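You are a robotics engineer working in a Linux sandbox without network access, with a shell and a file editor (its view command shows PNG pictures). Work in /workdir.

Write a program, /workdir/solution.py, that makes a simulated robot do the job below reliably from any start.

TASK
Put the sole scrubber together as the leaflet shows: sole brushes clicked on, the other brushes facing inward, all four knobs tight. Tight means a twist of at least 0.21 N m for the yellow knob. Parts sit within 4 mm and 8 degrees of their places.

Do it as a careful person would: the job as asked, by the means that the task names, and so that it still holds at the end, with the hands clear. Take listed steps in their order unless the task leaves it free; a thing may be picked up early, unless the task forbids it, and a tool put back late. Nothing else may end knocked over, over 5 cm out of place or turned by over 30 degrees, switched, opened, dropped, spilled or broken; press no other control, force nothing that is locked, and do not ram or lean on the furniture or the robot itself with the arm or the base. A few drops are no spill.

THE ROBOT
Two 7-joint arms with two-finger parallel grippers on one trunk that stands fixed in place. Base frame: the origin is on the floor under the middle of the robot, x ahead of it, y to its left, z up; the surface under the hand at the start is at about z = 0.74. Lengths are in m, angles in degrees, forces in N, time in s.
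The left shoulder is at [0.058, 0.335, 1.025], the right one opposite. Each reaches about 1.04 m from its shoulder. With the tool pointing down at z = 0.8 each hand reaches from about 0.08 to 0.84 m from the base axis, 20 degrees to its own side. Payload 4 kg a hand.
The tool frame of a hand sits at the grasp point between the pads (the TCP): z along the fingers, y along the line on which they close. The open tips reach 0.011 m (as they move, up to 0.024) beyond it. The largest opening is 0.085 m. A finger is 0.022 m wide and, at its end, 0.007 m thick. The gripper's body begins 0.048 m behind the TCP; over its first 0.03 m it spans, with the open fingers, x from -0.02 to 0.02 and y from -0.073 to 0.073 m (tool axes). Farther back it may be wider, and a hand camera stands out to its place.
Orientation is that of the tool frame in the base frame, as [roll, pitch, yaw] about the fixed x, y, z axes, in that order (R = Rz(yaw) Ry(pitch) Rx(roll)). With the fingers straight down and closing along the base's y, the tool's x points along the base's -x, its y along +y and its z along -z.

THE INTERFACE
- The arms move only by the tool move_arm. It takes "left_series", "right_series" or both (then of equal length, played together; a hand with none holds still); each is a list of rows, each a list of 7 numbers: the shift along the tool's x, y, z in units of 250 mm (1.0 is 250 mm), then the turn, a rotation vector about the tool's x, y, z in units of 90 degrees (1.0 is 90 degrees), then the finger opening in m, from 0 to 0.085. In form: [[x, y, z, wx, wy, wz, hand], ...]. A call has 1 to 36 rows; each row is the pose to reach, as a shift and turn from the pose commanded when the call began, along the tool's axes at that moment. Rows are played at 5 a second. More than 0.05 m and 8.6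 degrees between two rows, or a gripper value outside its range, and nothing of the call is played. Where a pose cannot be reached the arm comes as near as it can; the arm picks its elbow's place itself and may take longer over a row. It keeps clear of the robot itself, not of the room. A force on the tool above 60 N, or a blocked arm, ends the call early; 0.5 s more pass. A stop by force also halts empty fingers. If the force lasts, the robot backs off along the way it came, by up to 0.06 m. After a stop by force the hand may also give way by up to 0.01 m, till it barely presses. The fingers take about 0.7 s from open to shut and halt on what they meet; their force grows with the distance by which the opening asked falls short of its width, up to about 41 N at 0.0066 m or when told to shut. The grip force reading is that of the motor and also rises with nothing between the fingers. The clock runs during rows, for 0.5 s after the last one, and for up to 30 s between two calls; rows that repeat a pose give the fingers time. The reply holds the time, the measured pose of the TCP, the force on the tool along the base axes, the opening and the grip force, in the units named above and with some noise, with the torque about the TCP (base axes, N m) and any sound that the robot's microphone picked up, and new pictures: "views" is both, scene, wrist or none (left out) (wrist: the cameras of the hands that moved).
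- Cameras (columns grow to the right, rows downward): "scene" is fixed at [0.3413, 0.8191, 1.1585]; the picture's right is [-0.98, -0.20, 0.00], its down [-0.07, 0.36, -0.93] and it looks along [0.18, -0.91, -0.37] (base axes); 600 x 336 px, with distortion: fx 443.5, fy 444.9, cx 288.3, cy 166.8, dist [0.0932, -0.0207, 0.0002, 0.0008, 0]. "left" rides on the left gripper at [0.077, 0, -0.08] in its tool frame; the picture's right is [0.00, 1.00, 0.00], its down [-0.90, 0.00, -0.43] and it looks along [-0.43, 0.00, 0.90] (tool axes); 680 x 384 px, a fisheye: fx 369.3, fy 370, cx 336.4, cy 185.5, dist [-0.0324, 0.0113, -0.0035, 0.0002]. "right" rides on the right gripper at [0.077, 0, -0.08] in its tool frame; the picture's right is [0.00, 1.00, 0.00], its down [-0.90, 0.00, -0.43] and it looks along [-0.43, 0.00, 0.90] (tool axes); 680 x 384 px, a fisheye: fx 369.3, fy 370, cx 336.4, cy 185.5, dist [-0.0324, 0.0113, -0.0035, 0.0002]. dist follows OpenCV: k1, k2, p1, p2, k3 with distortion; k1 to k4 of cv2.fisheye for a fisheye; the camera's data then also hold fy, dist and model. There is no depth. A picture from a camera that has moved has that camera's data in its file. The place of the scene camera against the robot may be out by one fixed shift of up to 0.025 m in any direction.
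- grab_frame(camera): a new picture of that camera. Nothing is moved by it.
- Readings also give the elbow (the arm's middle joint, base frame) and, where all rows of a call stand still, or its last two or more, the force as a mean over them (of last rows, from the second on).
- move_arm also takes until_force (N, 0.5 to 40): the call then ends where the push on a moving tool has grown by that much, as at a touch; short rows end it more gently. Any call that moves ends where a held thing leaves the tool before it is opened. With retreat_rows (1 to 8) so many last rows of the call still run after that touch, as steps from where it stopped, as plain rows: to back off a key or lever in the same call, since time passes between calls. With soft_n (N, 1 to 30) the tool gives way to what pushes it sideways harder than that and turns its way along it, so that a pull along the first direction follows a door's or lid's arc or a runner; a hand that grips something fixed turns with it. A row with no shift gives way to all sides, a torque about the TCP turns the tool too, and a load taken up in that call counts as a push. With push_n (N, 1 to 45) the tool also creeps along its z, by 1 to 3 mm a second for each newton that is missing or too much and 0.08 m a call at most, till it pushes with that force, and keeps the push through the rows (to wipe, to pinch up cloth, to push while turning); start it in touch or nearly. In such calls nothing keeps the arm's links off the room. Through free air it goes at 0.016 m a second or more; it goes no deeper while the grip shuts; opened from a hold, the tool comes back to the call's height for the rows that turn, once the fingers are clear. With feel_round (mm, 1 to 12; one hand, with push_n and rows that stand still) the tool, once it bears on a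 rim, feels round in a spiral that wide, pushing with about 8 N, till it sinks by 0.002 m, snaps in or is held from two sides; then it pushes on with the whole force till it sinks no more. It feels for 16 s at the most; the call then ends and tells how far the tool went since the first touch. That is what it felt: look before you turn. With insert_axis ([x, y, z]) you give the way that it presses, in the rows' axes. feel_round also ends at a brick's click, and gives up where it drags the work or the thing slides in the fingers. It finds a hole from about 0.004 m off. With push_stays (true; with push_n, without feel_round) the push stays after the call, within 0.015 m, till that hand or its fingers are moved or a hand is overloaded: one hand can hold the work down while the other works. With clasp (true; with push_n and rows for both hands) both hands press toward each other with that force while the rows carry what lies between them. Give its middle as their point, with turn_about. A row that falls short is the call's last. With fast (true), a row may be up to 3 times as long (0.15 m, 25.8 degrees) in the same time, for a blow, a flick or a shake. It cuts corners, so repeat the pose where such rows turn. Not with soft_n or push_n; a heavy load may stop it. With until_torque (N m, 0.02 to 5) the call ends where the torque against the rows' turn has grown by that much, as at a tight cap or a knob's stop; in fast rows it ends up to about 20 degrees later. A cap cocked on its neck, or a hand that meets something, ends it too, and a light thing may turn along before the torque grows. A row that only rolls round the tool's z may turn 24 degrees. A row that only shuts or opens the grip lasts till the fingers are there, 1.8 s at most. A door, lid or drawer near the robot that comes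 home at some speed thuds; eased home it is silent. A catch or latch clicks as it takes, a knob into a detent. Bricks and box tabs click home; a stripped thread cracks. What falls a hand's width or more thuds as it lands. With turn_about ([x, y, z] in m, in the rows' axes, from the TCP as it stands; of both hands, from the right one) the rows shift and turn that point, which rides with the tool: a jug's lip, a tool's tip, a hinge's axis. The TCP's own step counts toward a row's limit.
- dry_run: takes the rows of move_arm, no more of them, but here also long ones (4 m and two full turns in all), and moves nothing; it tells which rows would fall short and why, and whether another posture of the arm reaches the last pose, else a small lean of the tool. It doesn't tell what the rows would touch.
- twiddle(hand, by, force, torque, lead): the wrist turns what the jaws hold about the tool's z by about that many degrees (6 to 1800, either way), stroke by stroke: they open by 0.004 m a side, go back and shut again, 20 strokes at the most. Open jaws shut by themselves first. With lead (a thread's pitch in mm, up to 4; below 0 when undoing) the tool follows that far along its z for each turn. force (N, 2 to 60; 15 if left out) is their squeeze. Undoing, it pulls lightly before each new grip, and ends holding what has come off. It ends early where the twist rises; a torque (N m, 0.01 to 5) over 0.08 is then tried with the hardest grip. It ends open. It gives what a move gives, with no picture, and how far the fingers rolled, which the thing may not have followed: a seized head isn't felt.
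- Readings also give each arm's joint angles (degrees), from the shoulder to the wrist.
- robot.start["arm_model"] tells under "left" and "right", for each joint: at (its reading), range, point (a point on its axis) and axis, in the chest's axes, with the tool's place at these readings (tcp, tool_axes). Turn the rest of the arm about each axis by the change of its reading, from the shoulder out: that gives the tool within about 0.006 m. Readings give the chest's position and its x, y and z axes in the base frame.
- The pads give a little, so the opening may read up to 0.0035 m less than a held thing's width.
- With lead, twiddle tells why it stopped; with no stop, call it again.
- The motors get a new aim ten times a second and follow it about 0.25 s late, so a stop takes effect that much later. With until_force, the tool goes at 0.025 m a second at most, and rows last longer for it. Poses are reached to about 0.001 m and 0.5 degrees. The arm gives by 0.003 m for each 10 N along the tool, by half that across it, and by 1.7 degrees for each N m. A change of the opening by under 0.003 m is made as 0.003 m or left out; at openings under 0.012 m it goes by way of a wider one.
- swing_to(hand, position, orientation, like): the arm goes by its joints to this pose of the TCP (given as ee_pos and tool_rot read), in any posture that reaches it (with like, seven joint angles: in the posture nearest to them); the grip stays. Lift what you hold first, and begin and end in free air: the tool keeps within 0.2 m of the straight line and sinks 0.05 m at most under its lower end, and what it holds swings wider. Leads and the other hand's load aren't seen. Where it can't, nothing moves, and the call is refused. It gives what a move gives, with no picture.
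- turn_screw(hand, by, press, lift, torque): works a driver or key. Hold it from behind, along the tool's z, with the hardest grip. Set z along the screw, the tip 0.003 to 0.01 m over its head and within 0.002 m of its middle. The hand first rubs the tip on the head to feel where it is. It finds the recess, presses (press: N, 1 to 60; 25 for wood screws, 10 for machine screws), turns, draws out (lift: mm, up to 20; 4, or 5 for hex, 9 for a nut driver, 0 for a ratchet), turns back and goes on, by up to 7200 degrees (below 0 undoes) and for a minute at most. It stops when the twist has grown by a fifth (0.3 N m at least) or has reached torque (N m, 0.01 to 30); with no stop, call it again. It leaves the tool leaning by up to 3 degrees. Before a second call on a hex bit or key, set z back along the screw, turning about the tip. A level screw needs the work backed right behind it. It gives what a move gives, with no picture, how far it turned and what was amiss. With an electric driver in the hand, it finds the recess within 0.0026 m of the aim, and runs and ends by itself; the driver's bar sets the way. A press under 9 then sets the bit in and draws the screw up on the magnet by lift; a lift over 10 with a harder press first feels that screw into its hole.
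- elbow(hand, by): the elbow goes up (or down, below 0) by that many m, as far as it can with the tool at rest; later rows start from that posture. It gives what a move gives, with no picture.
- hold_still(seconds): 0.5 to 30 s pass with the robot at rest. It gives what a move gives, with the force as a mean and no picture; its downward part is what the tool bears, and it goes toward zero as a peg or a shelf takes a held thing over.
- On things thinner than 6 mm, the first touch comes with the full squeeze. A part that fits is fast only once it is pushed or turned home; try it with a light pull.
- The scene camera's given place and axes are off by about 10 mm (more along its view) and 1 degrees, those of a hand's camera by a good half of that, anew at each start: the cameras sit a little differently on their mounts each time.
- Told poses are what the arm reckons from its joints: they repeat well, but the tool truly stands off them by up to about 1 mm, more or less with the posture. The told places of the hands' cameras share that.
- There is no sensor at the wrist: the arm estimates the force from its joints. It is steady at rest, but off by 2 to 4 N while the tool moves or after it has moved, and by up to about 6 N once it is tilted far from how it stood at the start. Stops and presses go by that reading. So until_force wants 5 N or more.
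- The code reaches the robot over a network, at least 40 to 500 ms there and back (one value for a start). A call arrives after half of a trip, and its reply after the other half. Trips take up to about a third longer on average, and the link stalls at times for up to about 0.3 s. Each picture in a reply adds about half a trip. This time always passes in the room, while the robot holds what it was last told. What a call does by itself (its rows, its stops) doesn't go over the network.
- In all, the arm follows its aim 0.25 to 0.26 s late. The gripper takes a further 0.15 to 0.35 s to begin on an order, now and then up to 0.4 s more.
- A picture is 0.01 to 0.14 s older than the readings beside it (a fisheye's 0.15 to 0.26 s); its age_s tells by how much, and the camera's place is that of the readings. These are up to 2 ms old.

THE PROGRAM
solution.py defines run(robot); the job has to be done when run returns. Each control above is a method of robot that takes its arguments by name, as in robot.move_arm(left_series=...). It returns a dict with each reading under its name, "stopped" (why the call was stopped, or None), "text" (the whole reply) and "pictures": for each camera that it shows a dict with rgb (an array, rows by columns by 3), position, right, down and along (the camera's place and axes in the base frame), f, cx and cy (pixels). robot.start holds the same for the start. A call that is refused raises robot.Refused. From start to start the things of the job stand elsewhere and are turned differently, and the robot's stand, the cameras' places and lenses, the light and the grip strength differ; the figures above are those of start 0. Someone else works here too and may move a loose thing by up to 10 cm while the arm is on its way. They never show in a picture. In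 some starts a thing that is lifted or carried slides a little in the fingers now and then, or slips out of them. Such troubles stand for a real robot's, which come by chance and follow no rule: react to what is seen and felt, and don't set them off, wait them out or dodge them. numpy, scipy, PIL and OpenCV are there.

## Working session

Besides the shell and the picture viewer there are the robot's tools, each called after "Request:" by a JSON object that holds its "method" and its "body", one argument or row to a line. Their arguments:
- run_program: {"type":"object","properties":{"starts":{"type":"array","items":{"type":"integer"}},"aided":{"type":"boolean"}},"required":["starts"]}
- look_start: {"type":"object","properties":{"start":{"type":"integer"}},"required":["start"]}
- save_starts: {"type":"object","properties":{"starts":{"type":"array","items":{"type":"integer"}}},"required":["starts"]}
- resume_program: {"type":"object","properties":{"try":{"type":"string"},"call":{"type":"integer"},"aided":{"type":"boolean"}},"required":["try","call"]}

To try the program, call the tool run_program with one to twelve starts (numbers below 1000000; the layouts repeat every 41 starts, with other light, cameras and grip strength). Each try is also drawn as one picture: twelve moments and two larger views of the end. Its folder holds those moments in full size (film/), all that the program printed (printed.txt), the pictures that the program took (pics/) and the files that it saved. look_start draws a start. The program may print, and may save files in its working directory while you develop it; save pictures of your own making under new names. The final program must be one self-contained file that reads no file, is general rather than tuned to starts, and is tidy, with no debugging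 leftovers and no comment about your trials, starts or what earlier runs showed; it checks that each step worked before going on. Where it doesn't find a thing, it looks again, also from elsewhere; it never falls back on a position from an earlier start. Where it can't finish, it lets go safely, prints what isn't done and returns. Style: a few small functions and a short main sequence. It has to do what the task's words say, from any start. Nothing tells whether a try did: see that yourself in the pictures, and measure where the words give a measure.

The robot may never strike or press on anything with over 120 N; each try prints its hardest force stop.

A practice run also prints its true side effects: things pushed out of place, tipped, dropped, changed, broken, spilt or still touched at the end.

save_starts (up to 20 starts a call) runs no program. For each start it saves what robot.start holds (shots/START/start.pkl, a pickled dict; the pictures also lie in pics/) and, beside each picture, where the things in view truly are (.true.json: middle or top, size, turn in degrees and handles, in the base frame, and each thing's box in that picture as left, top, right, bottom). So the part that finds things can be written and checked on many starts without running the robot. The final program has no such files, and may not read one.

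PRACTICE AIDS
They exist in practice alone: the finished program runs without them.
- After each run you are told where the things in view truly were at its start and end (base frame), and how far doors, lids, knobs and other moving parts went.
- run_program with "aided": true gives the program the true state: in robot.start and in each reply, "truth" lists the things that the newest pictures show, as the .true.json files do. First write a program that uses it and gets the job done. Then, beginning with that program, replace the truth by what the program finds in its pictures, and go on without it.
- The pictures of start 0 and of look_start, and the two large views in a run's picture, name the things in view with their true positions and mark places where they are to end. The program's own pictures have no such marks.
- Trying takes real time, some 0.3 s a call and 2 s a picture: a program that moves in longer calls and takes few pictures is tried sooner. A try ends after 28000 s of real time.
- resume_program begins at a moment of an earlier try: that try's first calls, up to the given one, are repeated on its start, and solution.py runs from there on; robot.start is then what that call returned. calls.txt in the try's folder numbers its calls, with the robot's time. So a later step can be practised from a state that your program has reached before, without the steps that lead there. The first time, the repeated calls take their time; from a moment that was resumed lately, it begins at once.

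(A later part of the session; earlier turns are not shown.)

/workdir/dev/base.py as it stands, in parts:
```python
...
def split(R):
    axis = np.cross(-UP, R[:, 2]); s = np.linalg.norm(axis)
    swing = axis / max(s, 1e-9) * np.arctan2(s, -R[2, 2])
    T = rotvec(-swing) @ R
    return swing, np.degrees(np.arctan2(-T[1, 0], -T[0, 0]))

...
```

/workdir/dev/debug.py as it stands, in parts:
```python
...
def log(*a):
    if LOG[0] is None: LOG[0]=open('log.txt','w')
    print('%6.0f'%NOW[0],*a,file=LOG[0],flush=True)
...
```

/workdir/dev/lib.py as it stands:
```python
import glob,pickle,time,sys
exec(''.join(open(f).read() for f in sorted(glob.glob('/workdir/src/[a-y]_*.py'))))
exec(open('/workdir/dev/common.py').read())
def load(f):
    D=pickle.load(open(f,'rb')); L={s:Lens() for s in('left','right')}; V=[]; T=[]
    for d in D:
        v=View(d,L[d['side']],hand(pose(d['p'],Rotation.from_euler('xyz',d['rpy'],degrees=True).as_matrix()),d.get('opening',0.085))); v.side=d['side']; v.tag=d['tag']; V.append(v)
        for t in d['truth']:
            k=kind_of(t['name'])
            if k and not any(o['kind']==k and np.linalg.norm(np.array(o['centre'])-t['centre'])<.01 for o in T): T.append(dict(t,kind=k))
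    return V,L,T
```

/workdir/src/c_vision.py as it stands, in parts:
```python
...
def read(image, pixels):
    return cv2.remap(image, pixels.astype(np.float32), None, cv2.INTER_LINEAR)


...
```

```bash
cd /workdir; cat src/d_arm.py src/f_bench.py
```

```text
# ---------------------------------------------------------------- the arms

class Arm:
    UPPER, FORE, HAND, STRETCH, BEND = 0.421, 0.314, 0.31, 0.722, 112

    def __init__(self, robot, side):
        self.robot, self.side, self.sign = robot, side, 1 if side == 'left' else -1
        self.shoulder = np.array([0.06, 0.335 * self.sign, 1.025])
        self.lens, self.opening, self.parked, self.heard = Lens(), WIDEST, False, ''
        self.part = self.grip = self.hold = None      # what it holds, by which grip, and how that lies in the tool
        self.note(robot.start)

    def note(self, reply):
        turn = Rotation.from_euler('xyz', reply[self.side + '_tool_rot'], degrees=True).as_matrix()
        self.tool, self.width = pose(reply[self.side + '_ee_pos'], turn), reply[self.side + '_grip_width']
        self.heard += ' '.join(line for line in reply['text'].splitlines() if line.startswith('heard'))
        if self.part:
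            self.part.frame = self.tool @ self.hold

    def call(self, control, **arguments):
        """Runs a control, makes sure that a held part is still there, and returns why it stopped early, if it did."""
        reply = getattr(self.robot, control)(**arguments)
        self.note(reply)
        self.parked, stopped = False, reply['stopped'] or ''
        if self.part and ('left the tool' in stopped or not self.squeezing):
            kind, self.part = self.part.kind, None
            raise Trouble(f'the {kind} slipped out of the fingers')
        return stopped

    @property
    def squeezing(self):
        return self.width > self.opening + 0.0025

    def wrist(self, tool):
        return tool[:3, 3] - self.HAND * tool[:3, 2] - self.shoulder

    def joints(self, tool):
        """The joint angles for a pose, with the elbow up."""
        x, y, z = wrist = self.wrist(tool)
        a, b, c = self.UPPER, self.FORE, norm(wrist)
        bearing, elbow = np.arctan2(y, x), np.arccos(np.clip((c * c - a * a - b * b) / (2 * a * b), -1, 1))
        lean = np.arccos(z / c) - np.arctan2(b * np.sin(elbow), a + b * np.cos(elbow))
        rest = (rot(UP, np.degrees(bearing)) @ rot(Y, np.degrees(lean + elbow))).T @ tool[:3, :3]
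        return np.degrees([-self.sign * bearing, lean, 0, elbow, self.sign * np.arctan2(rest[1, 2], rest[0, 2]),
                           np.arccos(np.clip(rest[2, 2], -1, 1)), self.sign * np.arctan2(-rest[2, 1], rest[2, 0])])

    def strain(self, tool):
        """Near 0 for an easy pose, 1 at the edge of what the arm can do, and infinite beyond."""
        if norm(self.wrist(tool)) > self.STRETCH:
            return np.inf
        elbow, roll, bend, twist = np.abs(self.joints(tool)[3:])
        room = min(elbow - 21, 140 - elbow, 150 - roll, bend - 15, self.BEND - bend, (165 - twist) / 2)
        return 1 / (1 + room / 10) if room > 0 else np.inf

    def gripper(self):
        return hand(self.tool, self.width)

    def look(self):
        return View(self.robot.grab_frame(camera=self.side)['pictures'][self.side], self.lens, self.gripper())

    def follow(self, poses, **options):
        """Plays poses of the tool as rows."""
        steps = inv(self.tool) @ np.array(poses)
        turns = Rotation.from_matrix(steps[:, :3, :3]).as_rotvec(degrees=True)
        rows = np.c_[steps[:, :3, 3] / 0.25, turns / 90, np.full(len(steps), self.opening)]
        return self.call('move_arm', **{self.side + '_series': rows.tolist()}, **options)

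    def line(self, goal, stride):
        count = int(min(34, max(gap(self.tool, goal) / stride, turn_between(self.tool, goal) / 6))) + 1
        turn = cv2.Rodrigues(self.tool[:3, :3].T @ goal[:3, :3])[0]
        return [pose(self.tool[:3, 3] * (1 - share) + goal[:3, 3] * share,
                     self.tool[:3, :3] @ cv2.Rodrigues(turn * share)[0])
                for share in np.arange(1, count + 1) / count] + [goal]

    def move(self, goal, stride=0.025):
        """Goes straight to a pose through free air, and once more if it ends beside it."""
        for _ in range(2):
            stopped = self.follow(self.line(goal, stride))
            require(not stopped, f'the {self.side} arm was {stopped}')
            if gap(self.tool, goal) < 0.003:
                break
        require(gap(self.tool, goal) < 0.01, f'the {self.side} arm fell short')

    def feel(self, goal, force=6, stride=0.004):
        """Goes slowly toward a pose, and tells whether it touched something on the way."""
        return bool(self.follow(self.line(goal, stride), until_force=force))

    def press(self, force, **options):
        """Pushes straight down."""
        return self.follow([self.tool] * 4, push_n=force, insert_axis=(-self.tool[2, :3]).tolist(), **options)

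    def fingers(self, opening):
        self.opening = float(np.clip(opening, 0, WIDEST))
        self.follow([self.tool])

    def spread(self, opening):
        if abs(self.opening - opening) > 0.002:
            self.fingers(opening)

    def swing_straight(self, tool):
        angles = Rotation.from_matrix(tool[:3, :3]).as_euler('xyz', degrees=True)
        stopped = self.call('swing_to', hand=self.side, position=tool[:3, 3].tolist(), orientation=angles.tolist(),
                            like=self.joints(tool).tolist())
        require(not stopped, f'the swing of the {self.side} arm was {stopped}')

    def swing(self, tool):
        """Goes to a pose by its joints, by way of an easy pose if there is no direct way."""
        try:
            self.swing_straight(tool)
        except self.robot.Refused:
            self.swing_straight(pose((0.52, 0.2 * self.sign, 1.06), down(0)))
            self.swing_straight(tool)

    def above(self, tool, height):
        """The pose raised till all that the hand carries is that high; drawn in and straightened if the arm needs it."""
        things = [hand(tool, self.width)] + ([Part(self.part.kind, tool @ self.hold)] if self.part else [])
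        tool = shifted(tool, UP * max(height - min(thing.corners[:, 2].min() for thing in things), 0))
        wrist = self.wrist(tool)
        excess = norm(wrist[:2]) - np.sqrt((self.STRETCH - 0.0005) ** 2 - wrist[2] ** 2)
        tool = shifted(tool, -unit(wrist * (1, 1, 0)) * max(excess, 0))
        if self.joints(tool)[5] > self.BEND + 1 and tilt(tool) < 175:
            return self.above(turned(tool, np.cross(UP, tool[:3, 2]), 3, tool[:3, 3]), height)
        return tool

    def rise(self):
        for height in (HOVER, TRANSIT):
            goal = self.above(self.tool, height)
            if goal[2, 3] - self.tool[2, 3] > 0.005:
                self.move(goal)

    def travel(self, tool):
        """Goes up, and over to a pose high above the given one."""
        self.rise()
        self.swing(self.above(tool, TRANSIT))

    def park(self):
        if not self.parked:
            self.travel(pose((0.36, 0.5 * self.sign, 1.1), down(30 * self.sign)))
            self.parked = True

    def reach_for(self, part, grip):
        goal = part.frame @ grip.frame
        self.feel(goal)
        require(gap(self.tool, goal) < 0.005, f'the fingers met something by the {part.kind}')

    def grasp(self, part, grip):
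        self.fingers(grip.width - 0.012)
        if abs(self.width - grip.width) > (0.004 if grip.use == 'mount' else 0.008):
            self.fingers(grip.opening)
            raise Trouble(f'the fingers did not close on the {part.kind} as they should')
        hold = inv(grip.frame)
        hold[2, 3] = (inv(self.tool) @ part.frame)[2, 3]
        self.part, self.grip, self.hold = part, grip, grip.squaring @ hold

    def let_go(self, room=0.009):
        self.part = None
        self.fingers(self.width + room)


# ---------------------------------------------------------------- the bench

# Where the left hand takes its pictures of the bench (x, y, z, yaw, pitch); the right hand mirrors it.
OVERVIEWS = [(0.47, 0.25, 1.06, 0, 25), (0.66, 0.25, 1.06, 0, 25), (0.62, 0.04, 1.0, -90, 20), (0.56, 0, 1.02, 75, 10)]
CLOSE_UPS = [(0.42, 0.08, 0.97, 0, 25), (0.44, 0.36, 0.97, 0, 25), (0.66, 0.38, 0.97, 0, 25), (0.64, 0.1, 0.97, 0, 25)]


class Bench:
    """The arms, and what is known of the things before them."""

    def __init__(self, robot):
        self.arms = [Arm(robot, 'left'), Arm(robot, 'right')]
        self.base = self.area = None      # area: two corners of the patch on which the parts lay
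        self.holders, self.loose, self.filled = [], [], []
        self.begun = None      # the seat to which a part was brought without the step being finished

    @property
    def unfilled(self):
        return [seat for seat in LEAFLET if not any(seat is other for other in self.filled)]

    @property
    def things(self):
        return [self.base, *self.holders, *self.loose, *map(self.seated, self.filled)]

    def missing(self, kind):
        return sum(seat.kind == kind for seat in self.unfilled) - sum(part.kind == kind for part in self.loose)

    def seated(self, seat):
        return Part(seat.kind, self.base.frame @ seat.frame)

    def other(self, arm):
        return self.arms[arm is self.arms[0]]

    def send(self, arm, tool):
        """Takes one arm high above a pose, with the other out of its way."""
        self.other(arm).park()
        arm.travel(tool)

    def look_from(self, arm, tool):
        self.send(arm, tool)
        return arm.look()

    def check(self, part, views, reaches=(14, 9, 5, 3)):
        """Fits a part to new views, in which it has to be about where it was thought to be."""
        others = self.things + [arm.part for arm in self.arms if arm.part]
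        require(correct(part, views, others, reaches) or toppled(part), f'the {part.kind} is not where it was')


def survey(bench, stations):
    for arm in bench.arms:
        arm.spread(WIDEST)
    return [bench.look_from(arm, pose((x, y * arm.sign, z), down(yaw * arm.sign, pitch)))
            for arm in bench.arms for x, y, z, yaw, pitch in stations]


def locate_base(bench, views):
    rough = next(sightings(BASE, RESTS[BASE][0], views, WHOLE_BENCH), None)
    require(rough, 'the base is not in sight')
    if bench.area is None:
        for arm in bench.arms:
            bench.base = calibrate(arm.lens, [view for view in views if view.lens is arm.lens], rough)
    else:
        quarters = [rough.frame @ pose(turn=rot(UP, turn)) for turn in (0, 90, 180, 270)]
        turn = min(quarters, key=lambda frame: turn_between(frame, bench.base.frame))
        trials = [Part(BASE, frame) for frame in (bench.base.frame, turn)]
        for bench.base in trials:
            fit([bench.base], views, bench.things, (24, 14, 9, 5, 3))
        bench.base = max(trials, key=lambda base: base.match)
    require(bench.base.match > 0.45, 'the base is not in full sight')


def locate_parts(bench, views, thorough):
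    """Finds the parts that are still loose and tells whether all are there; only a thorough search minds every rest."""
    bench.loose = []
    locate_base(bench, views)
    plate = bench.base.corners[:, :2]
    raised = [Patch(floor, plate.min(0) - 0.03, plate.max(0) + 0.03) for floor in FLOORS[1:]]
    for kind in (SIDE, TOE, KNOB, BLACK, CREAM, SLEEVE):
        rests = RESTS[kind] if thorough or kind == TOE else RESTS[kind][:1]
        bench.loose += find(kind, bench.missing(kind), views, bench.things, rests, [WHOLE_BENCH, *raised * thorough])
    if not bench.holders:
        standing = [Part(HOLDER, shifted(part.frame, UP * (TABLE - part.frame[2, 3])))
                    for part in bench.loose if part.kind == TOE and tilt(part.frame) < 12]
        bench.holders = standing or find(HOLDER, 1, views, bench.things, RESTS[HOLDER], [WHOLE_BENCH])
    return len(bench.loose) == len(bench.unfilled)


def refine(bench, views):
    """Sharpens the lenses on the parts with clean edges, and then all poses."""
    crisp = [bench.base] + [part for part in bench.loose if part.kind in (KNOB, SLEEVE, SIDE) and tilt(part.frame) < 1]
    for arm in bench.arms if bench.area is None else []:
        fit(crisp, [view for view in views if view.lens is arm.lens], bench.things, (4, 3), arm.lens)
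    fit([bench.base, *bench.loose], views, bench.things, (4, 3))


def study_toe_brush(bench, views):
    """A toe brush that lies on its bristles hides them from above, so it is looked at from both sides."""
    for toe in [part for part in bench.loose if part.kind == TOE and tilt(part.frame) > 12]:
        for arm in bench.arms:
            turns = [rot(UP, arm.sign * bearing) for bearing in (90, 70, 110, 50, 130)]
            tools = [pose(toe.middle + turn @ (0.24, 0, 0.2), turn @ down(0, -20)) for turn in turns]
            views = views + [bench.look_from(arm, tool) for tool in [tool for tool in tools if arm.strain(tool) < 0.7][:1]]
        bench.loose.remove(toe)
        patches = [Patch(floor, toe.middle - 0.1, toe.middle + 0.1) for floor in FLOORS[FLOORS < toe.middle[2] - 0.012]]
        bench.loose += find(TOE, 1, views, bench.things, RESTS[TOE], patches) or [toe]


def take_stock(bench):
    """Looks the bench over; from nearer as well if a part is missing, or if it is not the first time."""
    views = survey(bench, OVERVIEWS)
    if bench.area is not None or not locate_parts(bench, views, thorough=False):
        views += survey(bench, CLOSE_UPS)
        locate_parts(bench, views, thorough=True)
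    refine(bench, views)
    study_toe_brush(bench, views)
    if bench.area is None:
        middles = np.array([thing.middle[:2] for thing in bench.things])
        bench.area = np.maximum(middles.min(0), (0, -0.36)), np.minimum(middles.max(0) + (0.03, 0.02), (0.73, 0.36))
```

```bash
cd /workdir; cat dev/res.sh; echo ----; cat dev/debug.py; echo ----; cat dev/sim.py; echo ----; cat make.sh; ls runs | tail -20
```

```text
#!/bin/bash
# res.sh RUN CALL [extra] : dev build that takes up the bench state saved at that call
cd /workdir
S=$(python3 -c "
import pickle,glob
s=pickle.load(open(glob.glob('runs/$1*')[0]+'/states.pkl','rb'))[$2]; s['n']=$2; print('RESUME[0]='+repr(s).replace('np.float64','float').replace('np.True_','True'))")
./make.sh dev "$S; $3"
----

# ---- dev only
import pickle, time, traceback
LOG=[None]; TRUTH=[[]]; NOW=[0]; STOP=[None]; QUICK=[False]; PICS=[]; B=[None]
def log(*a):
    if LOG[0] is None: LOG[0]=open('log.txt','w')
    print('%6.0f'%NOW[0],*a,file=LOG[0],flush=True)
class Spy:
    def __init__(s,r): s.r=r; s.start=r.start; s.Refused=r.Refused; s.n=0
    def __getattr__(s,name):
        def f(**k):
            s.n+=1
            try: r=getattr(s.r,name)(**k)
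            except s.Refused as e: log('REFUSED',name,str(e)[:80]); raise
            if r.get('truth'): TRUTH[0]=r['truth']
            NOW[0]=r.get('time_s',NOW[0])
            if name!='grab_frame':
                side=k.get('hand') or ('left' if 'left_series' in k else 'right')
                extra=[l[:160] for l in r['text'].split('\n') if not l.startswith(('stop','time_s','left_','right_','chest','left joints','right joints'))]
                opts={a:b for a,b in k.items() if a in('until_force','push_n','feel_round','by')}
                log('   #%d'%s.n,name[:5],side[0],opts or '',np.round(r[side+'_ee_pos'],4).tolist(),[round(a) for a in r[side+'_tool_rot']],'w',r[side+'_grip_width'],'F',[round(a) for a in r[side+'_contact_force']],(r['stopped'] or '')[:110],extra or '')
            else:
                PICS.append(dict(r['pictures'][k['camera']],side=k['camera'],truth=r.get('truth'),n=s.n))
                log('   #%d look %s pic%d'%(s.n,k['camera'][0],len(PICS)-1))
            return r
        return f
def wrap(name,after=None):
    g=globals()[name]
    def f(*a,**k):
        log(name,*[getattr(x,'kind',None) or getattr(x,'side','') for x in a if hasattr(x,'kind') or hasattr(x,'side')])
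        r=g(*a,**k)
        if after: after(*a)
        if STOP[0] and STOP[0](name,B[0]): raise KeyboardInterrupt
        return r
    globals()[name]=f
def alltruth():
    T=[]
    for p in PICS[::-1][:8]:
        for t in p['truth'] or []:
            if kind_of(t['name']) and not any(o['name']==t['name'] and np.linalg.norm(np.array(o['centre'])-t['centre'])<.012 for o in T): T.append(t)
    return T
wrap('take_stock',lambda b:log('STOCK',*['\n        %s %s %s'%(p.kind,p.middle.round(3),err(p,alltruth())) for p in [b.base]+b.holders+b.loose],*['\n        ODD %s %s yaw %s tilt %s'%(t['name'],t['centre'],t['yaw'],t['tilt']) for t in alltruth() if t['tilt']>8]))
_cih=check_in_hand
def check_in_hand(b,arm,v):
    h=arm.hold; n=err(arm.part,TRUTH[0]); _cih(b,arm,v)
    log('INHAND before',n,'TAKEN' if arm.hold is not h else '')
for n in 'show pick straddle hand_over put_down relocate drag_base click_on slide_on mount fill_next_seat free_hands finish_step'.split(): wrap(n)
_tighten=tighten
def tighten(arm):
    if not QUICK[0]: n=_tighten(arm); log('TIGHT',n); return n
    arm.part=None; arm.call('twiddle',hand=arm.side,by=120,force=15,torque=.45,lead=1.25); arm.opening=arm.width; return 6
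_correct=correct
def correct(part,*a,**k):
    before=part.frame.copy(); r=_correct(part,*a,**k)
    log('CHECK',part.kind,'moved %.1f'%(gap(before,part.frame)*1000),err(part,TRUTH[0]),'' if r else 'AGAINST'); return r
_fit=fit
def fit(parts,views,others=(),reaches=(10,7,4,3),lens=None,freedom=ON_TABLE):
    f=parts[0].corners; _fit(parts,views,others,reaches,lens,freedom)
    if reaches==(20,14,9,5,3): log('SEATED',parts[0].kind,'miss %.1f'%(1000*norm(parts[0].corners-f,axis=1)[4:8].max()),err(parts[0],TRUTH[0]))
_slide_on=slide_on
def slide_on(arm,goal):
    r=_slide_on(arm,goal); log('SLID',arm.part.kind,r,((arm.tool-goal)[:3,3]*1000).round(1),'turn %.1f'%turn_between(arm.tool,goal)); return r
def first(kind):
    L=[s for s in LEAFLET if s.kind==kind]; LEAFLET[:]=L+[s for s in LEAFLET if s.kind!=kind]
_on_post=on_post
def on_post(arm):
    r=_on_post(arm); log('ON_POST' if r else 'OFF_POST'); return r
_look=Arm.look
def look(s):
    v=_look(s); PICS[-1].update(tool=s.tool,width=s.width,offset=s.lens.offset.copy(),white=s.lens.white,things=[(p.kind,p.frame.copy()) for p in B[0].things] if B[0].base else []); return v
Arm.look=look
_init=Bench.__init__
def init(s,r): _init(s,r); B[0]=s
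Bench.__init__=init
_T=Trouble.__init__
def tinit(s,m):
    _T(s,m); log('TROUBLE',m)
Trouble.__init__=tinit
SKIP=[False]
_choose=choose
def choose(b):
    while SKIP[0] and len(b.unfilled)>1 and not any(p.kind==b.unfilled[0].kind for p in b.loose):
        log('SKIP',b.unfilled[0].kind); b.filled.append(b.unfilled[0])
    r=_choose(b)
    if r: log('CHOSE',r[1].kind,r[1].middle.round(3),*['%s p%.0f'%(w.arm.side,180-tilt(w.frame@w.grip.frame)) for w in r[0][1:]],'cost %.1f'%r[0].cost)
    return r
STATES={}; RESUME=[None]; DROP=[]; RNG=np.random.default_rng(1); SPY=[None]
def snap(b,where):
    idx=lambda s:[i for i,o in enumerate(LEAFLET) if o is s][0]
    if b.base is None or any(a.part for a in b.arms): return
    STATES[SPY[0].n]=dict(where=where,filled=[idx(s) for s in b.filled],begun=b.begun and idx(b.begun),base=b.base.frame.tolist(),holders=[p.frame.tolist() for p in b.holders],
        loose=[(p.kind,p.frame.tolist()) for p in b.loose],area=b.area and [a.tolist() for a in b.area],arms=[(a.lens.offset.tolist(),np.array(a.lens.white).tolist(),a.opening,a.parked) for a in b.arms])
    log('STATE',SPY[0].n,where)
_fns=fill_next_seat
def fill_next_seat(b): snap(b,'fill'); return _fns(b)
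_ts=take_stock
def take_stock(b):
    if RESUME[0] and RESUME[0].pop('where',0) in('fill','stocked'): return
    snap(b,'stock'); _ts(b); snap(b,'stocked')
_init2=Bench.__init__
def init2(b,r):
    _init2(b,r); S=RESUME[0]; SPY[0]=r
    RNG.bit_generator.state=np.random.default_rng(int(r.start['left_ee_pos'][0]*1e4)+int(r.start['right_ee_pos'][1]*-1e4)).bit_generator.state
    if S:
        r.n=S['n']; b.filled=[LEAFLET[i] for i in S['filled']]; b.begun=None if S['begun'] is None else LEAFLET[S['begun']]; b.base=Part(BASE,np.array(S['base']))
        b.holders=[Part(HOLDER,np.array(f)) for f in S['holders']]; b.loose=[Part(k,np.array(f)) for k,f in S['loose']]; b.area=S['area'] and tuple(map(np.array,S['area']))
        for a,(o,w,op,pk) in zip(b.arms,S['arms']): a.lens.offset,a.lens.white,a.opening,a.parked=np.array(o),np.float32(w),op,pk
Bench.__init__=init2
_mount=mount
def mount(b,seat,way):
    if seat.kind in DROP:
        DROP.remove(seat.kind); arm=way.arm
        toward=unit((arm.tool[:3,3]-way.frame[:3,3])*(1,1,0)); d=RNG.uniform(0,.07)*(RNG.random()<.7)
        g=shifted(way.frame@inv(arm.hold),toward*d+RNG.normal(size=3)*(.006,.006,0)); b.send(arm,g)
        if RNG.random()<.4: arm.move(arm.above(g,HOVER))
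        arm.part=None; arm.fingers(arm.width+.02); raise Trouble('TESTDROP %s %.0f mm off'%(seat.kind,d*1000))
    return _mount(b,seat,way)
_run=run
def run(robot):
    np.set_printoptions(precision=4,suppress=True,linewidth=200)
    try: _run(Spy(robot))
    except KeyboardInterrupt: print('dev stop')
    except Exception: log(traceback.format_exc()); print(traceback.format_exc()[-400:])
    finally:
        for p in PICS: p['rgb']=cv2.imencode('.png',p['rgb'])[1] if False else None
        if B[0] and B[0].base: log('END',*['\n        FIN %s %s'%(p.kind,err(p,alltruth())) for p in []])
        pickle.dump(PICS,open('pics.pkl','wb')); pickle.dump(STATES,open('states.pkl','wb'))
----
# kinematic check of the planner on true poses.  sim.py [-t kind/rest] starts...
exec(open('/workdir/dev/lib.py').read())
sys.path.insert(0,'dev'); from truth import things as TT
import traceback
class Fake:
    class Refused(Exception): pass
    start={s+k:v for s in('left','right') for k,v in(('_tool_rot',[180,0,0]),('_ee_pos',[.5,0,1]),('_grip_width',.085))}|{'text':''}
O=[]; B=[None]; FREE=[True]
def setpose(a,t):
    a.tool=t; a.parked=False
    if a.part: a.part.frame=t@a.hold
    if norm(a.wrist(t))>a.STRETCH+.004: O.append('[far %.0f]'%((norm(a.wrist(t))-a.STRETCH)*1000))
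def follow(a,poses,**k):
    for t in poses:
        setpose(a,t)
        if B[0].base is not None and t[2,3]<.95 and not k:
            pts=points_near(t[:3,3],B[0].things)
            if hand(t,max(a.opening,a.grip.width if a.part else 0)).distance(pts)<-.002 and 'HIT' not in O[-1:]: O.append('HIT')
    if not a.part: a.width=a.opening
    return ''
Arm.follow=follow; Arm.swing=lambda a,t:setpose(a,t); Arm.look=lambda a:None
def grasp(a,part,grip): a.opening=grip.width-.012; a.width=grip.width; a.part,a.grip,a.hold=part,grip,grip.squaring@inv(a.tool)@part.frame
Arm.grasp=grasp
take_stock=correct=lambda *a:True
def click_on(arm,goal): setpose(arm,goal); return True
slide_on=click_on
def tighten(arm): arm.let_go()
def finish_step(bench,seat,arm):
    arm.let_go(); bench.filled.append(seat); bench.begun=None; arm.rise()
def put_down(bench,arm,base,shunned=()):
    held=Way(0,arm,arm.grip._replace(frame=inv(arm.hold)),None); place,best=removal(bench,arm.part.kind,[held],base,shunned); w=best.put
    O.append('move:%s(t%.0f,p%.0f)'%(sh(place.kind),tilt(place.frame),180-tilt(w.frame@w.grip.frame)))
    goal=w.frame@inv(arm.hold); bench.send(arm,goal); arm.move(arm.above(goal,HOVER)); arm.feel(goal); arm.let_go(.012); arm.move(backed(arm.tool,.03)); arm.rise(); bench.loose.append(place); return place
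show=check_in_hand=lambda *a:None
def wrap(name,f):
    g=globals()[name]
    def h(*a): O.append(f(*a)); return g(*a)
    globals()[name]=h
sh=lambda k:k.split()[0]
wrap('drag_base',lambda b,s:'DRAG%.0f'%(norm(s)*100)); wrap('hand_over',lambda b,g,p:'pass:'+sh(g.part.kind))
def scenario(s,top):
    P=[true_part(dict(t,kind=kind_of(t['name']))) for t in TT(s) if kind_of(t['name'])]
    b=B[0]=Bench(Fake); b.base=[p for p in P if p.kind==BASE][0]; b.holders=[p for p in P if p.kind==HOLDER]; b.loose=[p for p in P if p.kind not in(BASE,HOLDER)]
    M=np.array([t.middle[:2] for t in b.things]); b.area=np.maximum(M.min(0), (0, -0.36)), np.minimum(M.max(0) + (0.03, 0.02), (0.73, 0.36)); rng=np.random.default_rng(s)
    try:
        bring_base_near(b)
        if top:
            k=[k for k in RESTS if top.split('/')[0] in k][0]; rest=RESTS[k][int(top.split('/')[1])]
            while b.unfilled[0].kind!=k: fill_next_seat(b)
            O.clear(); C=[p for p in b.loose if p.kind==k]; p=C[rng.integers(len(C))]; b.loose.remove(p)
            for i in range(200):
                q=resting(k,rot(UP,heading(p.frame)+(rng.normal()*25 if k not in(KNOB,SLEEVE) else rng.uniform(0,360))+180*rng.integers(2))@rest.turn,p.middle+rng.normal(size=3)*.03)
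                if q.distance(points_near(q.middle,b.things))>.002 and q.corners[:,0].min()>b.area[0][0]-.04: break
            b.loose.append(q); O.append(str(q.middle[:2].round(2)))
        while b.unfilled and not (top and not any(x.kind==k for x in b.unfilled)): fill_next_seat(b)
    except Trouble as t: O.append('TROUBLE %s'%t)
    except Exception: O.append(traceback.format_exc()[-160:].replace("\n"," "))
args=sys.argv[1:]; tops=[a for a in args if '/' in a] or [None]; S=[int(a) for a in args if '/' not in a] or range(30)
for top in tops:
  for s in S:
    O.clear(); t0=time.time(); scenario(s,top); print(top or '',s,*O,'%.0fs'%(time.time()-t0),flush=True)
----
#!/bin/bash
# make.sh [dev]  -> solution.py
cd /workdir
cat src/[a-y]_*.py > solution.py
if [ -n "$1" ]; then cat dev/common.py dev/debug.py >> solution.py; echo "$2" >> solution.py; fi
python3 -m py_compile solution.py && wc -l solution.py
030_start23
030_start4
030_start6
031_start15
031_start23
031_start4
031_start6
032_start15
033_start15
034_start23
035_start17
035_start18
035_start19
035_start23
036_start20
036_start22
036_start25
036_start26
036_start27
036_start28
```

```bash
cd /workdir; grep -n "STATE" runs/036_start20/log.txt | head -30; python3 dev/pic.py 036_start20 14 15 16 17 18 19; echo
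```

```text
38:    68 STATE 18 stocked
39:    68 STATE 18 fill
76:   127 STATE 42 fill
94:   144 STATE 52 stock
148:   245 STATE 88 stocked
149:   245 STATE 88 fill
229:   389 STATE 144 stock
290:   540 STATE 186 stocked
291:   540 STATE 186 fill
383:   686 STATE 252 stock
446:   843 STATE 296 stocked
447:   843 STATE 296 fill
452:   843 STATE 296 stock
513:  1021 STATE 338 stocked
514:  1021 STATE 338 fill
669:  1264 STATE 453 stock
732:  1420 STATE 497 stocked
733:  1420 STATE 497 fill
```

View /workdir/dev/a.png

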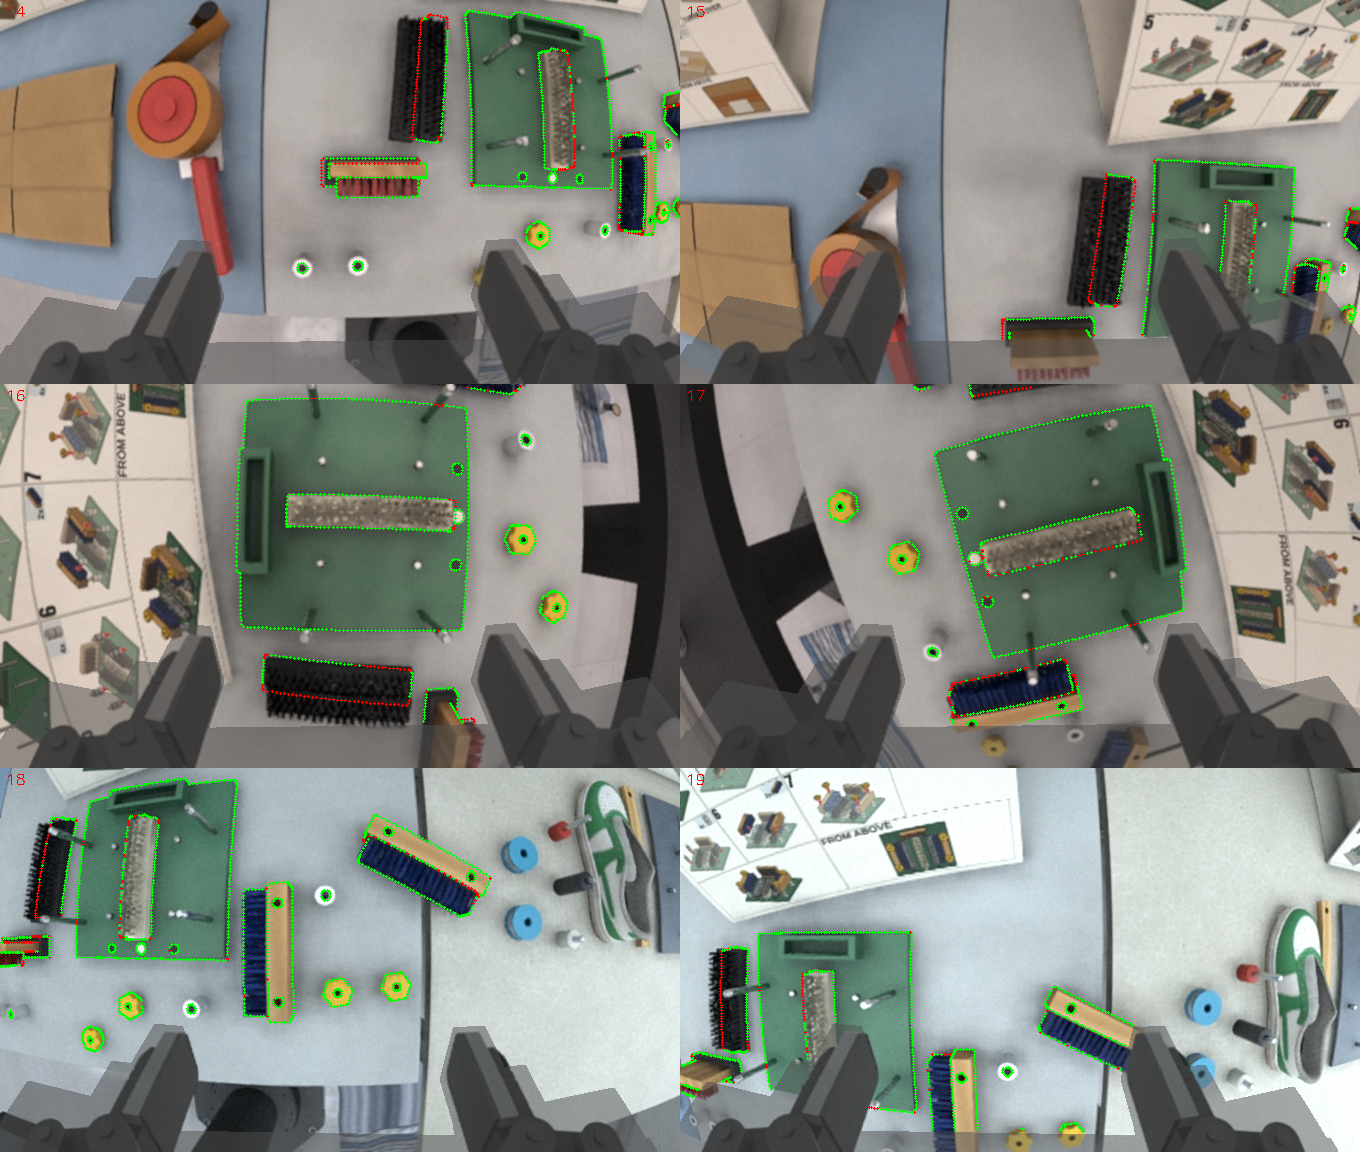

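```bash
cd /workdir; sed -n 20,38p runs/036_start20/log.txt | cut -c1-170; sed -n 76,160p runs/036_start20/log.txt | grep -v '#' | cut -c1-170
```

```text
    68    #18 look r pic7
    68 STOCK 
        base [ 0.606 -0.021  0.792] 1.0,0.2,0.0 y0 t0 m0.97/1821 
        holder [0.512 0.216 0.75 ] nan,nan,nan ynan tnan m0.00/0 
        side brush [ 0.598 -0.358  0.76 ] 2.3,-1.4,0.0 y0 t-1 m0.94/394 
        side brush [ 0.502 -0.184  0.76 ] 1.1,-1.4,0.0 y0 t-1 m0.88/749 
        toe brush [0.503 0.216 0.786] -1.9,1.2,-0.0 y0 t0 m0.80/240 
        knob [0.436 0.001 0.75 ] 0.9,-0.8,0.0 y1 t0 m1.00/299 
        knob [0.387 0.073 0.75 ] 0.7,-0.3,0.0 y1 t0 m1.00/218 
        knob [ 0.457 -0.26   0.75 ] 1.1,-0.9,0.0 y-3 t0 m0.99/97 
        knob [ 0.463 -0.325  0.75 ] 2.2,-0.4,0.0 y-1 t0 m0.96/114 
        black sole brush [0.64  0.201 0.756] 0.2,-0.1,0.0 y0 t0 m0.88/491 
        black sole brush [0.624 0.144 0.756] 0.6,0.2,0.0 y0 t0 m0.85/629 
        cream sole brush [0.664 0.273 0.756] 0.5,1.1,0.0 y0 t0 m0.97/311 
        sleeve [ 0.44  -0.097  0.759] 1.0,-0.3,0.5 y0 t0 m1.00/56 
        sleeve [0.413 0.231 0.759] -0.3,0.0,0.5 y0 t0 m1.00/24 
        sleeve [ 0.562 -0.248  0.759] 2.0,-0.8,0.5 y0 t0 m0.69/48 
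        sleeve [0.41  0.29  0.759] -0.4,0.1,0.5 y0 t0 m1.00/12
    68 STATE 18 stocked
   127 STATE 42 fill
   127 fill_next_seat
   127 CHOSE black sole brush [0.64  0.201 0.756] left p0 left p0 cost 2.5
   127 pick black sole brush
   130 CHECK black sole brush moved 0.6 -0.0,-0.6,0.0 y0 t0 m0.91/96 
   134 CHECK black sole brush moved 0.1 -0.1,-0.6,0.0 y0 t0 m0.89/99 
   144 TROUBLE the black sole brush slipped out of the fingers
   144 free_hands
   144 STATE 52 stock
   144 take_stock
   245 STOCK 
        base [ 0.606 -0.021  0.792] 0.9,0.3,0.0 y0 t0 m0.94/3060 
        holder [0.512 0.216 0.75 ] nan,nan,nan ynan tnan m0.00/0 
        side brush [ 0.597 -0.358  0.76 ] 1.7,-1.5,0.0 y0 t-1 m0.89/1260 
        side brush [ 0.502 -0.183  0.76 ] 1.0,-0.9,0.0 y-0 t-1 m0.87/1566 
        toe brush [0.503 0.216 0.786] -1.5,0.9,-0.0 y0 t0 m0.86/674 
        knob [0.436 0.001 0.75 ] 0.7,-0.7,0.0 y-0 t0 m1.00/507 
        knob [0.386 0.073 0.75 ] 0.4,-0.2,0.0 y3 t0 m1.00/400 
        knob [ 0.457 -0.26   0.75 ] 0.9,-0.7,0.0 y0 t0 m1.00/254 
        knob [ 0.463 -0.325  0.75 ] 1.9,-0.1,0.0 y3 t0 m0.99/267 
        black sole brush [0.623 0.143 0.756] 0.8,0.8,0.0 y-0 t0 m0.91/748 
        black sole brush [0.622 0.172 0.756] -0.1,-1.3,0.0 y-0 t0 m0.82/609 
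        sleeve [ 0.44  -0.097  0.759] 1.0,-0.2,0.5 y0 t0 m1.00/105 
        sleeve [ 0.562 -0.248  0.759] 1.6,-0.6,0.5 y0 t0 m0.95/96 
        sleeve [0.412 0.231 0.759] -0.6,0.2,0.5 y0 t0 m1.00/56 
        sleeve [0.409 0.29  0.759] -0.6,-0.1,0.5 y0 t0 m1.00/48
   245 STATE 88 stocked
   245 STATE 88 fill
   245 fill_next_seat
   245 relocate toe brush base
   245 pick toe brush
   286 CHECK toe brush moved 0.7 -1.5,0.3,-0.0 y0 t0 m0.65/156 
```

```bash
cd /workdir; python3 - <<'E'
import glob,re
n=0
for f in sorted(glob.glob('runs/*/log.txt')):
    L=open(f).read().split('\n')
    for i,l in enumerate(L):
        if 'TROUBLE' in l and 'slipped' in l:
            prev=[x for x in L[max(0,i-4):i] if '#' in x and 'look' not in x]
            m=prev[-1] if prev else ''
            fn=[x.split()[1] for x in L[:i] if len(x.split())>1 and x.split()[1] in('pick','mount','put_down','show','hand_over','slide_on','click_on')]
            print(f.split('/')[1],l.split()[0],' '.join(l.split()[3:5]),fn[-1:],re.sub(r'\s+',' ',m)[5:75], 'thud' if 'thud' in m else '')
E
```

```text
030_start4 232 black sole ['pick'] #95 move_ l [0.7613, 0.1451, 0.8864] [180, -10, -1] w 0.0156 F [2, -1, 
030_start6 158 black sole ['pick'] #73 move_ l [0.7173, 0.1479, 0.8743] [180, 0, 8] w 0.0156 F [0, -1, -1 
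031_start4 161 cream sole ['pick'] #52 move_ l [0.735, 0.2659, 0.9587] [-180, 0, -3] w 0.0164 F [0, 0, 3] thud
031_start6 498 sleeve slipped ['mount'] #231 swing r [0.6632, -0.1202, 0.9778] [180, 0, -77] w 0.0085 F [-2, - thud
035_start18 1092 sleeve slipped ['pick']  #416 move_ l [0.4276, -0.163, 0.882] [-180, -50, 19] w 0.0072 F [3, - 
035_start18 1254 sleeve slipped ['show']  #467 swing r [0.4427, -0.0804, 0.9537] [180, 1, 51] w 0.0072 F [-2, 1 thud
035_start19 1492 side brush ['pick']  #536 move_ r [0.5976, -0.2968, 0.8801] [180, 0, -17] w 0.0381 F [0, - 
036_start20 144 black sole ['pick'] #52 move_ l [0.6395, 0.2002, 0.9585] [180, 0, -2] w 0.0156 F [3, 0, 0] thud
036_start20 388 toe brush ['pick'] #143 move_ l [0.6256, 0.2611, 0.9122] [180, 0, 1] w 0.02 F [-1, 0, 1]  
036_start20 1595 sleeve slipped ['pick']  #584 move_ l [0.4267, 0.0621, 0.8617] [180, 0, -120] w 0.0084 F [-1,  
036_start25 482 side brush ['pick'] #212 move_ r [0.652, -0.3079, 0.8903] [180, 0, 21] w 0.0384 F [-1, 0,  
036_start25 688 side brush ['pick'] #284 move_ r [0.6463, -0.2721, 0.8904] [-180, 0, 0] w 0.0384 F [0, 1,  thud
036_start25 1227 knob slipped ['show']  #475 swing r [0.448, -0.0072, 0.9575] [180, 0, 90] w 0.0187 F [0, 0,  thud
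```

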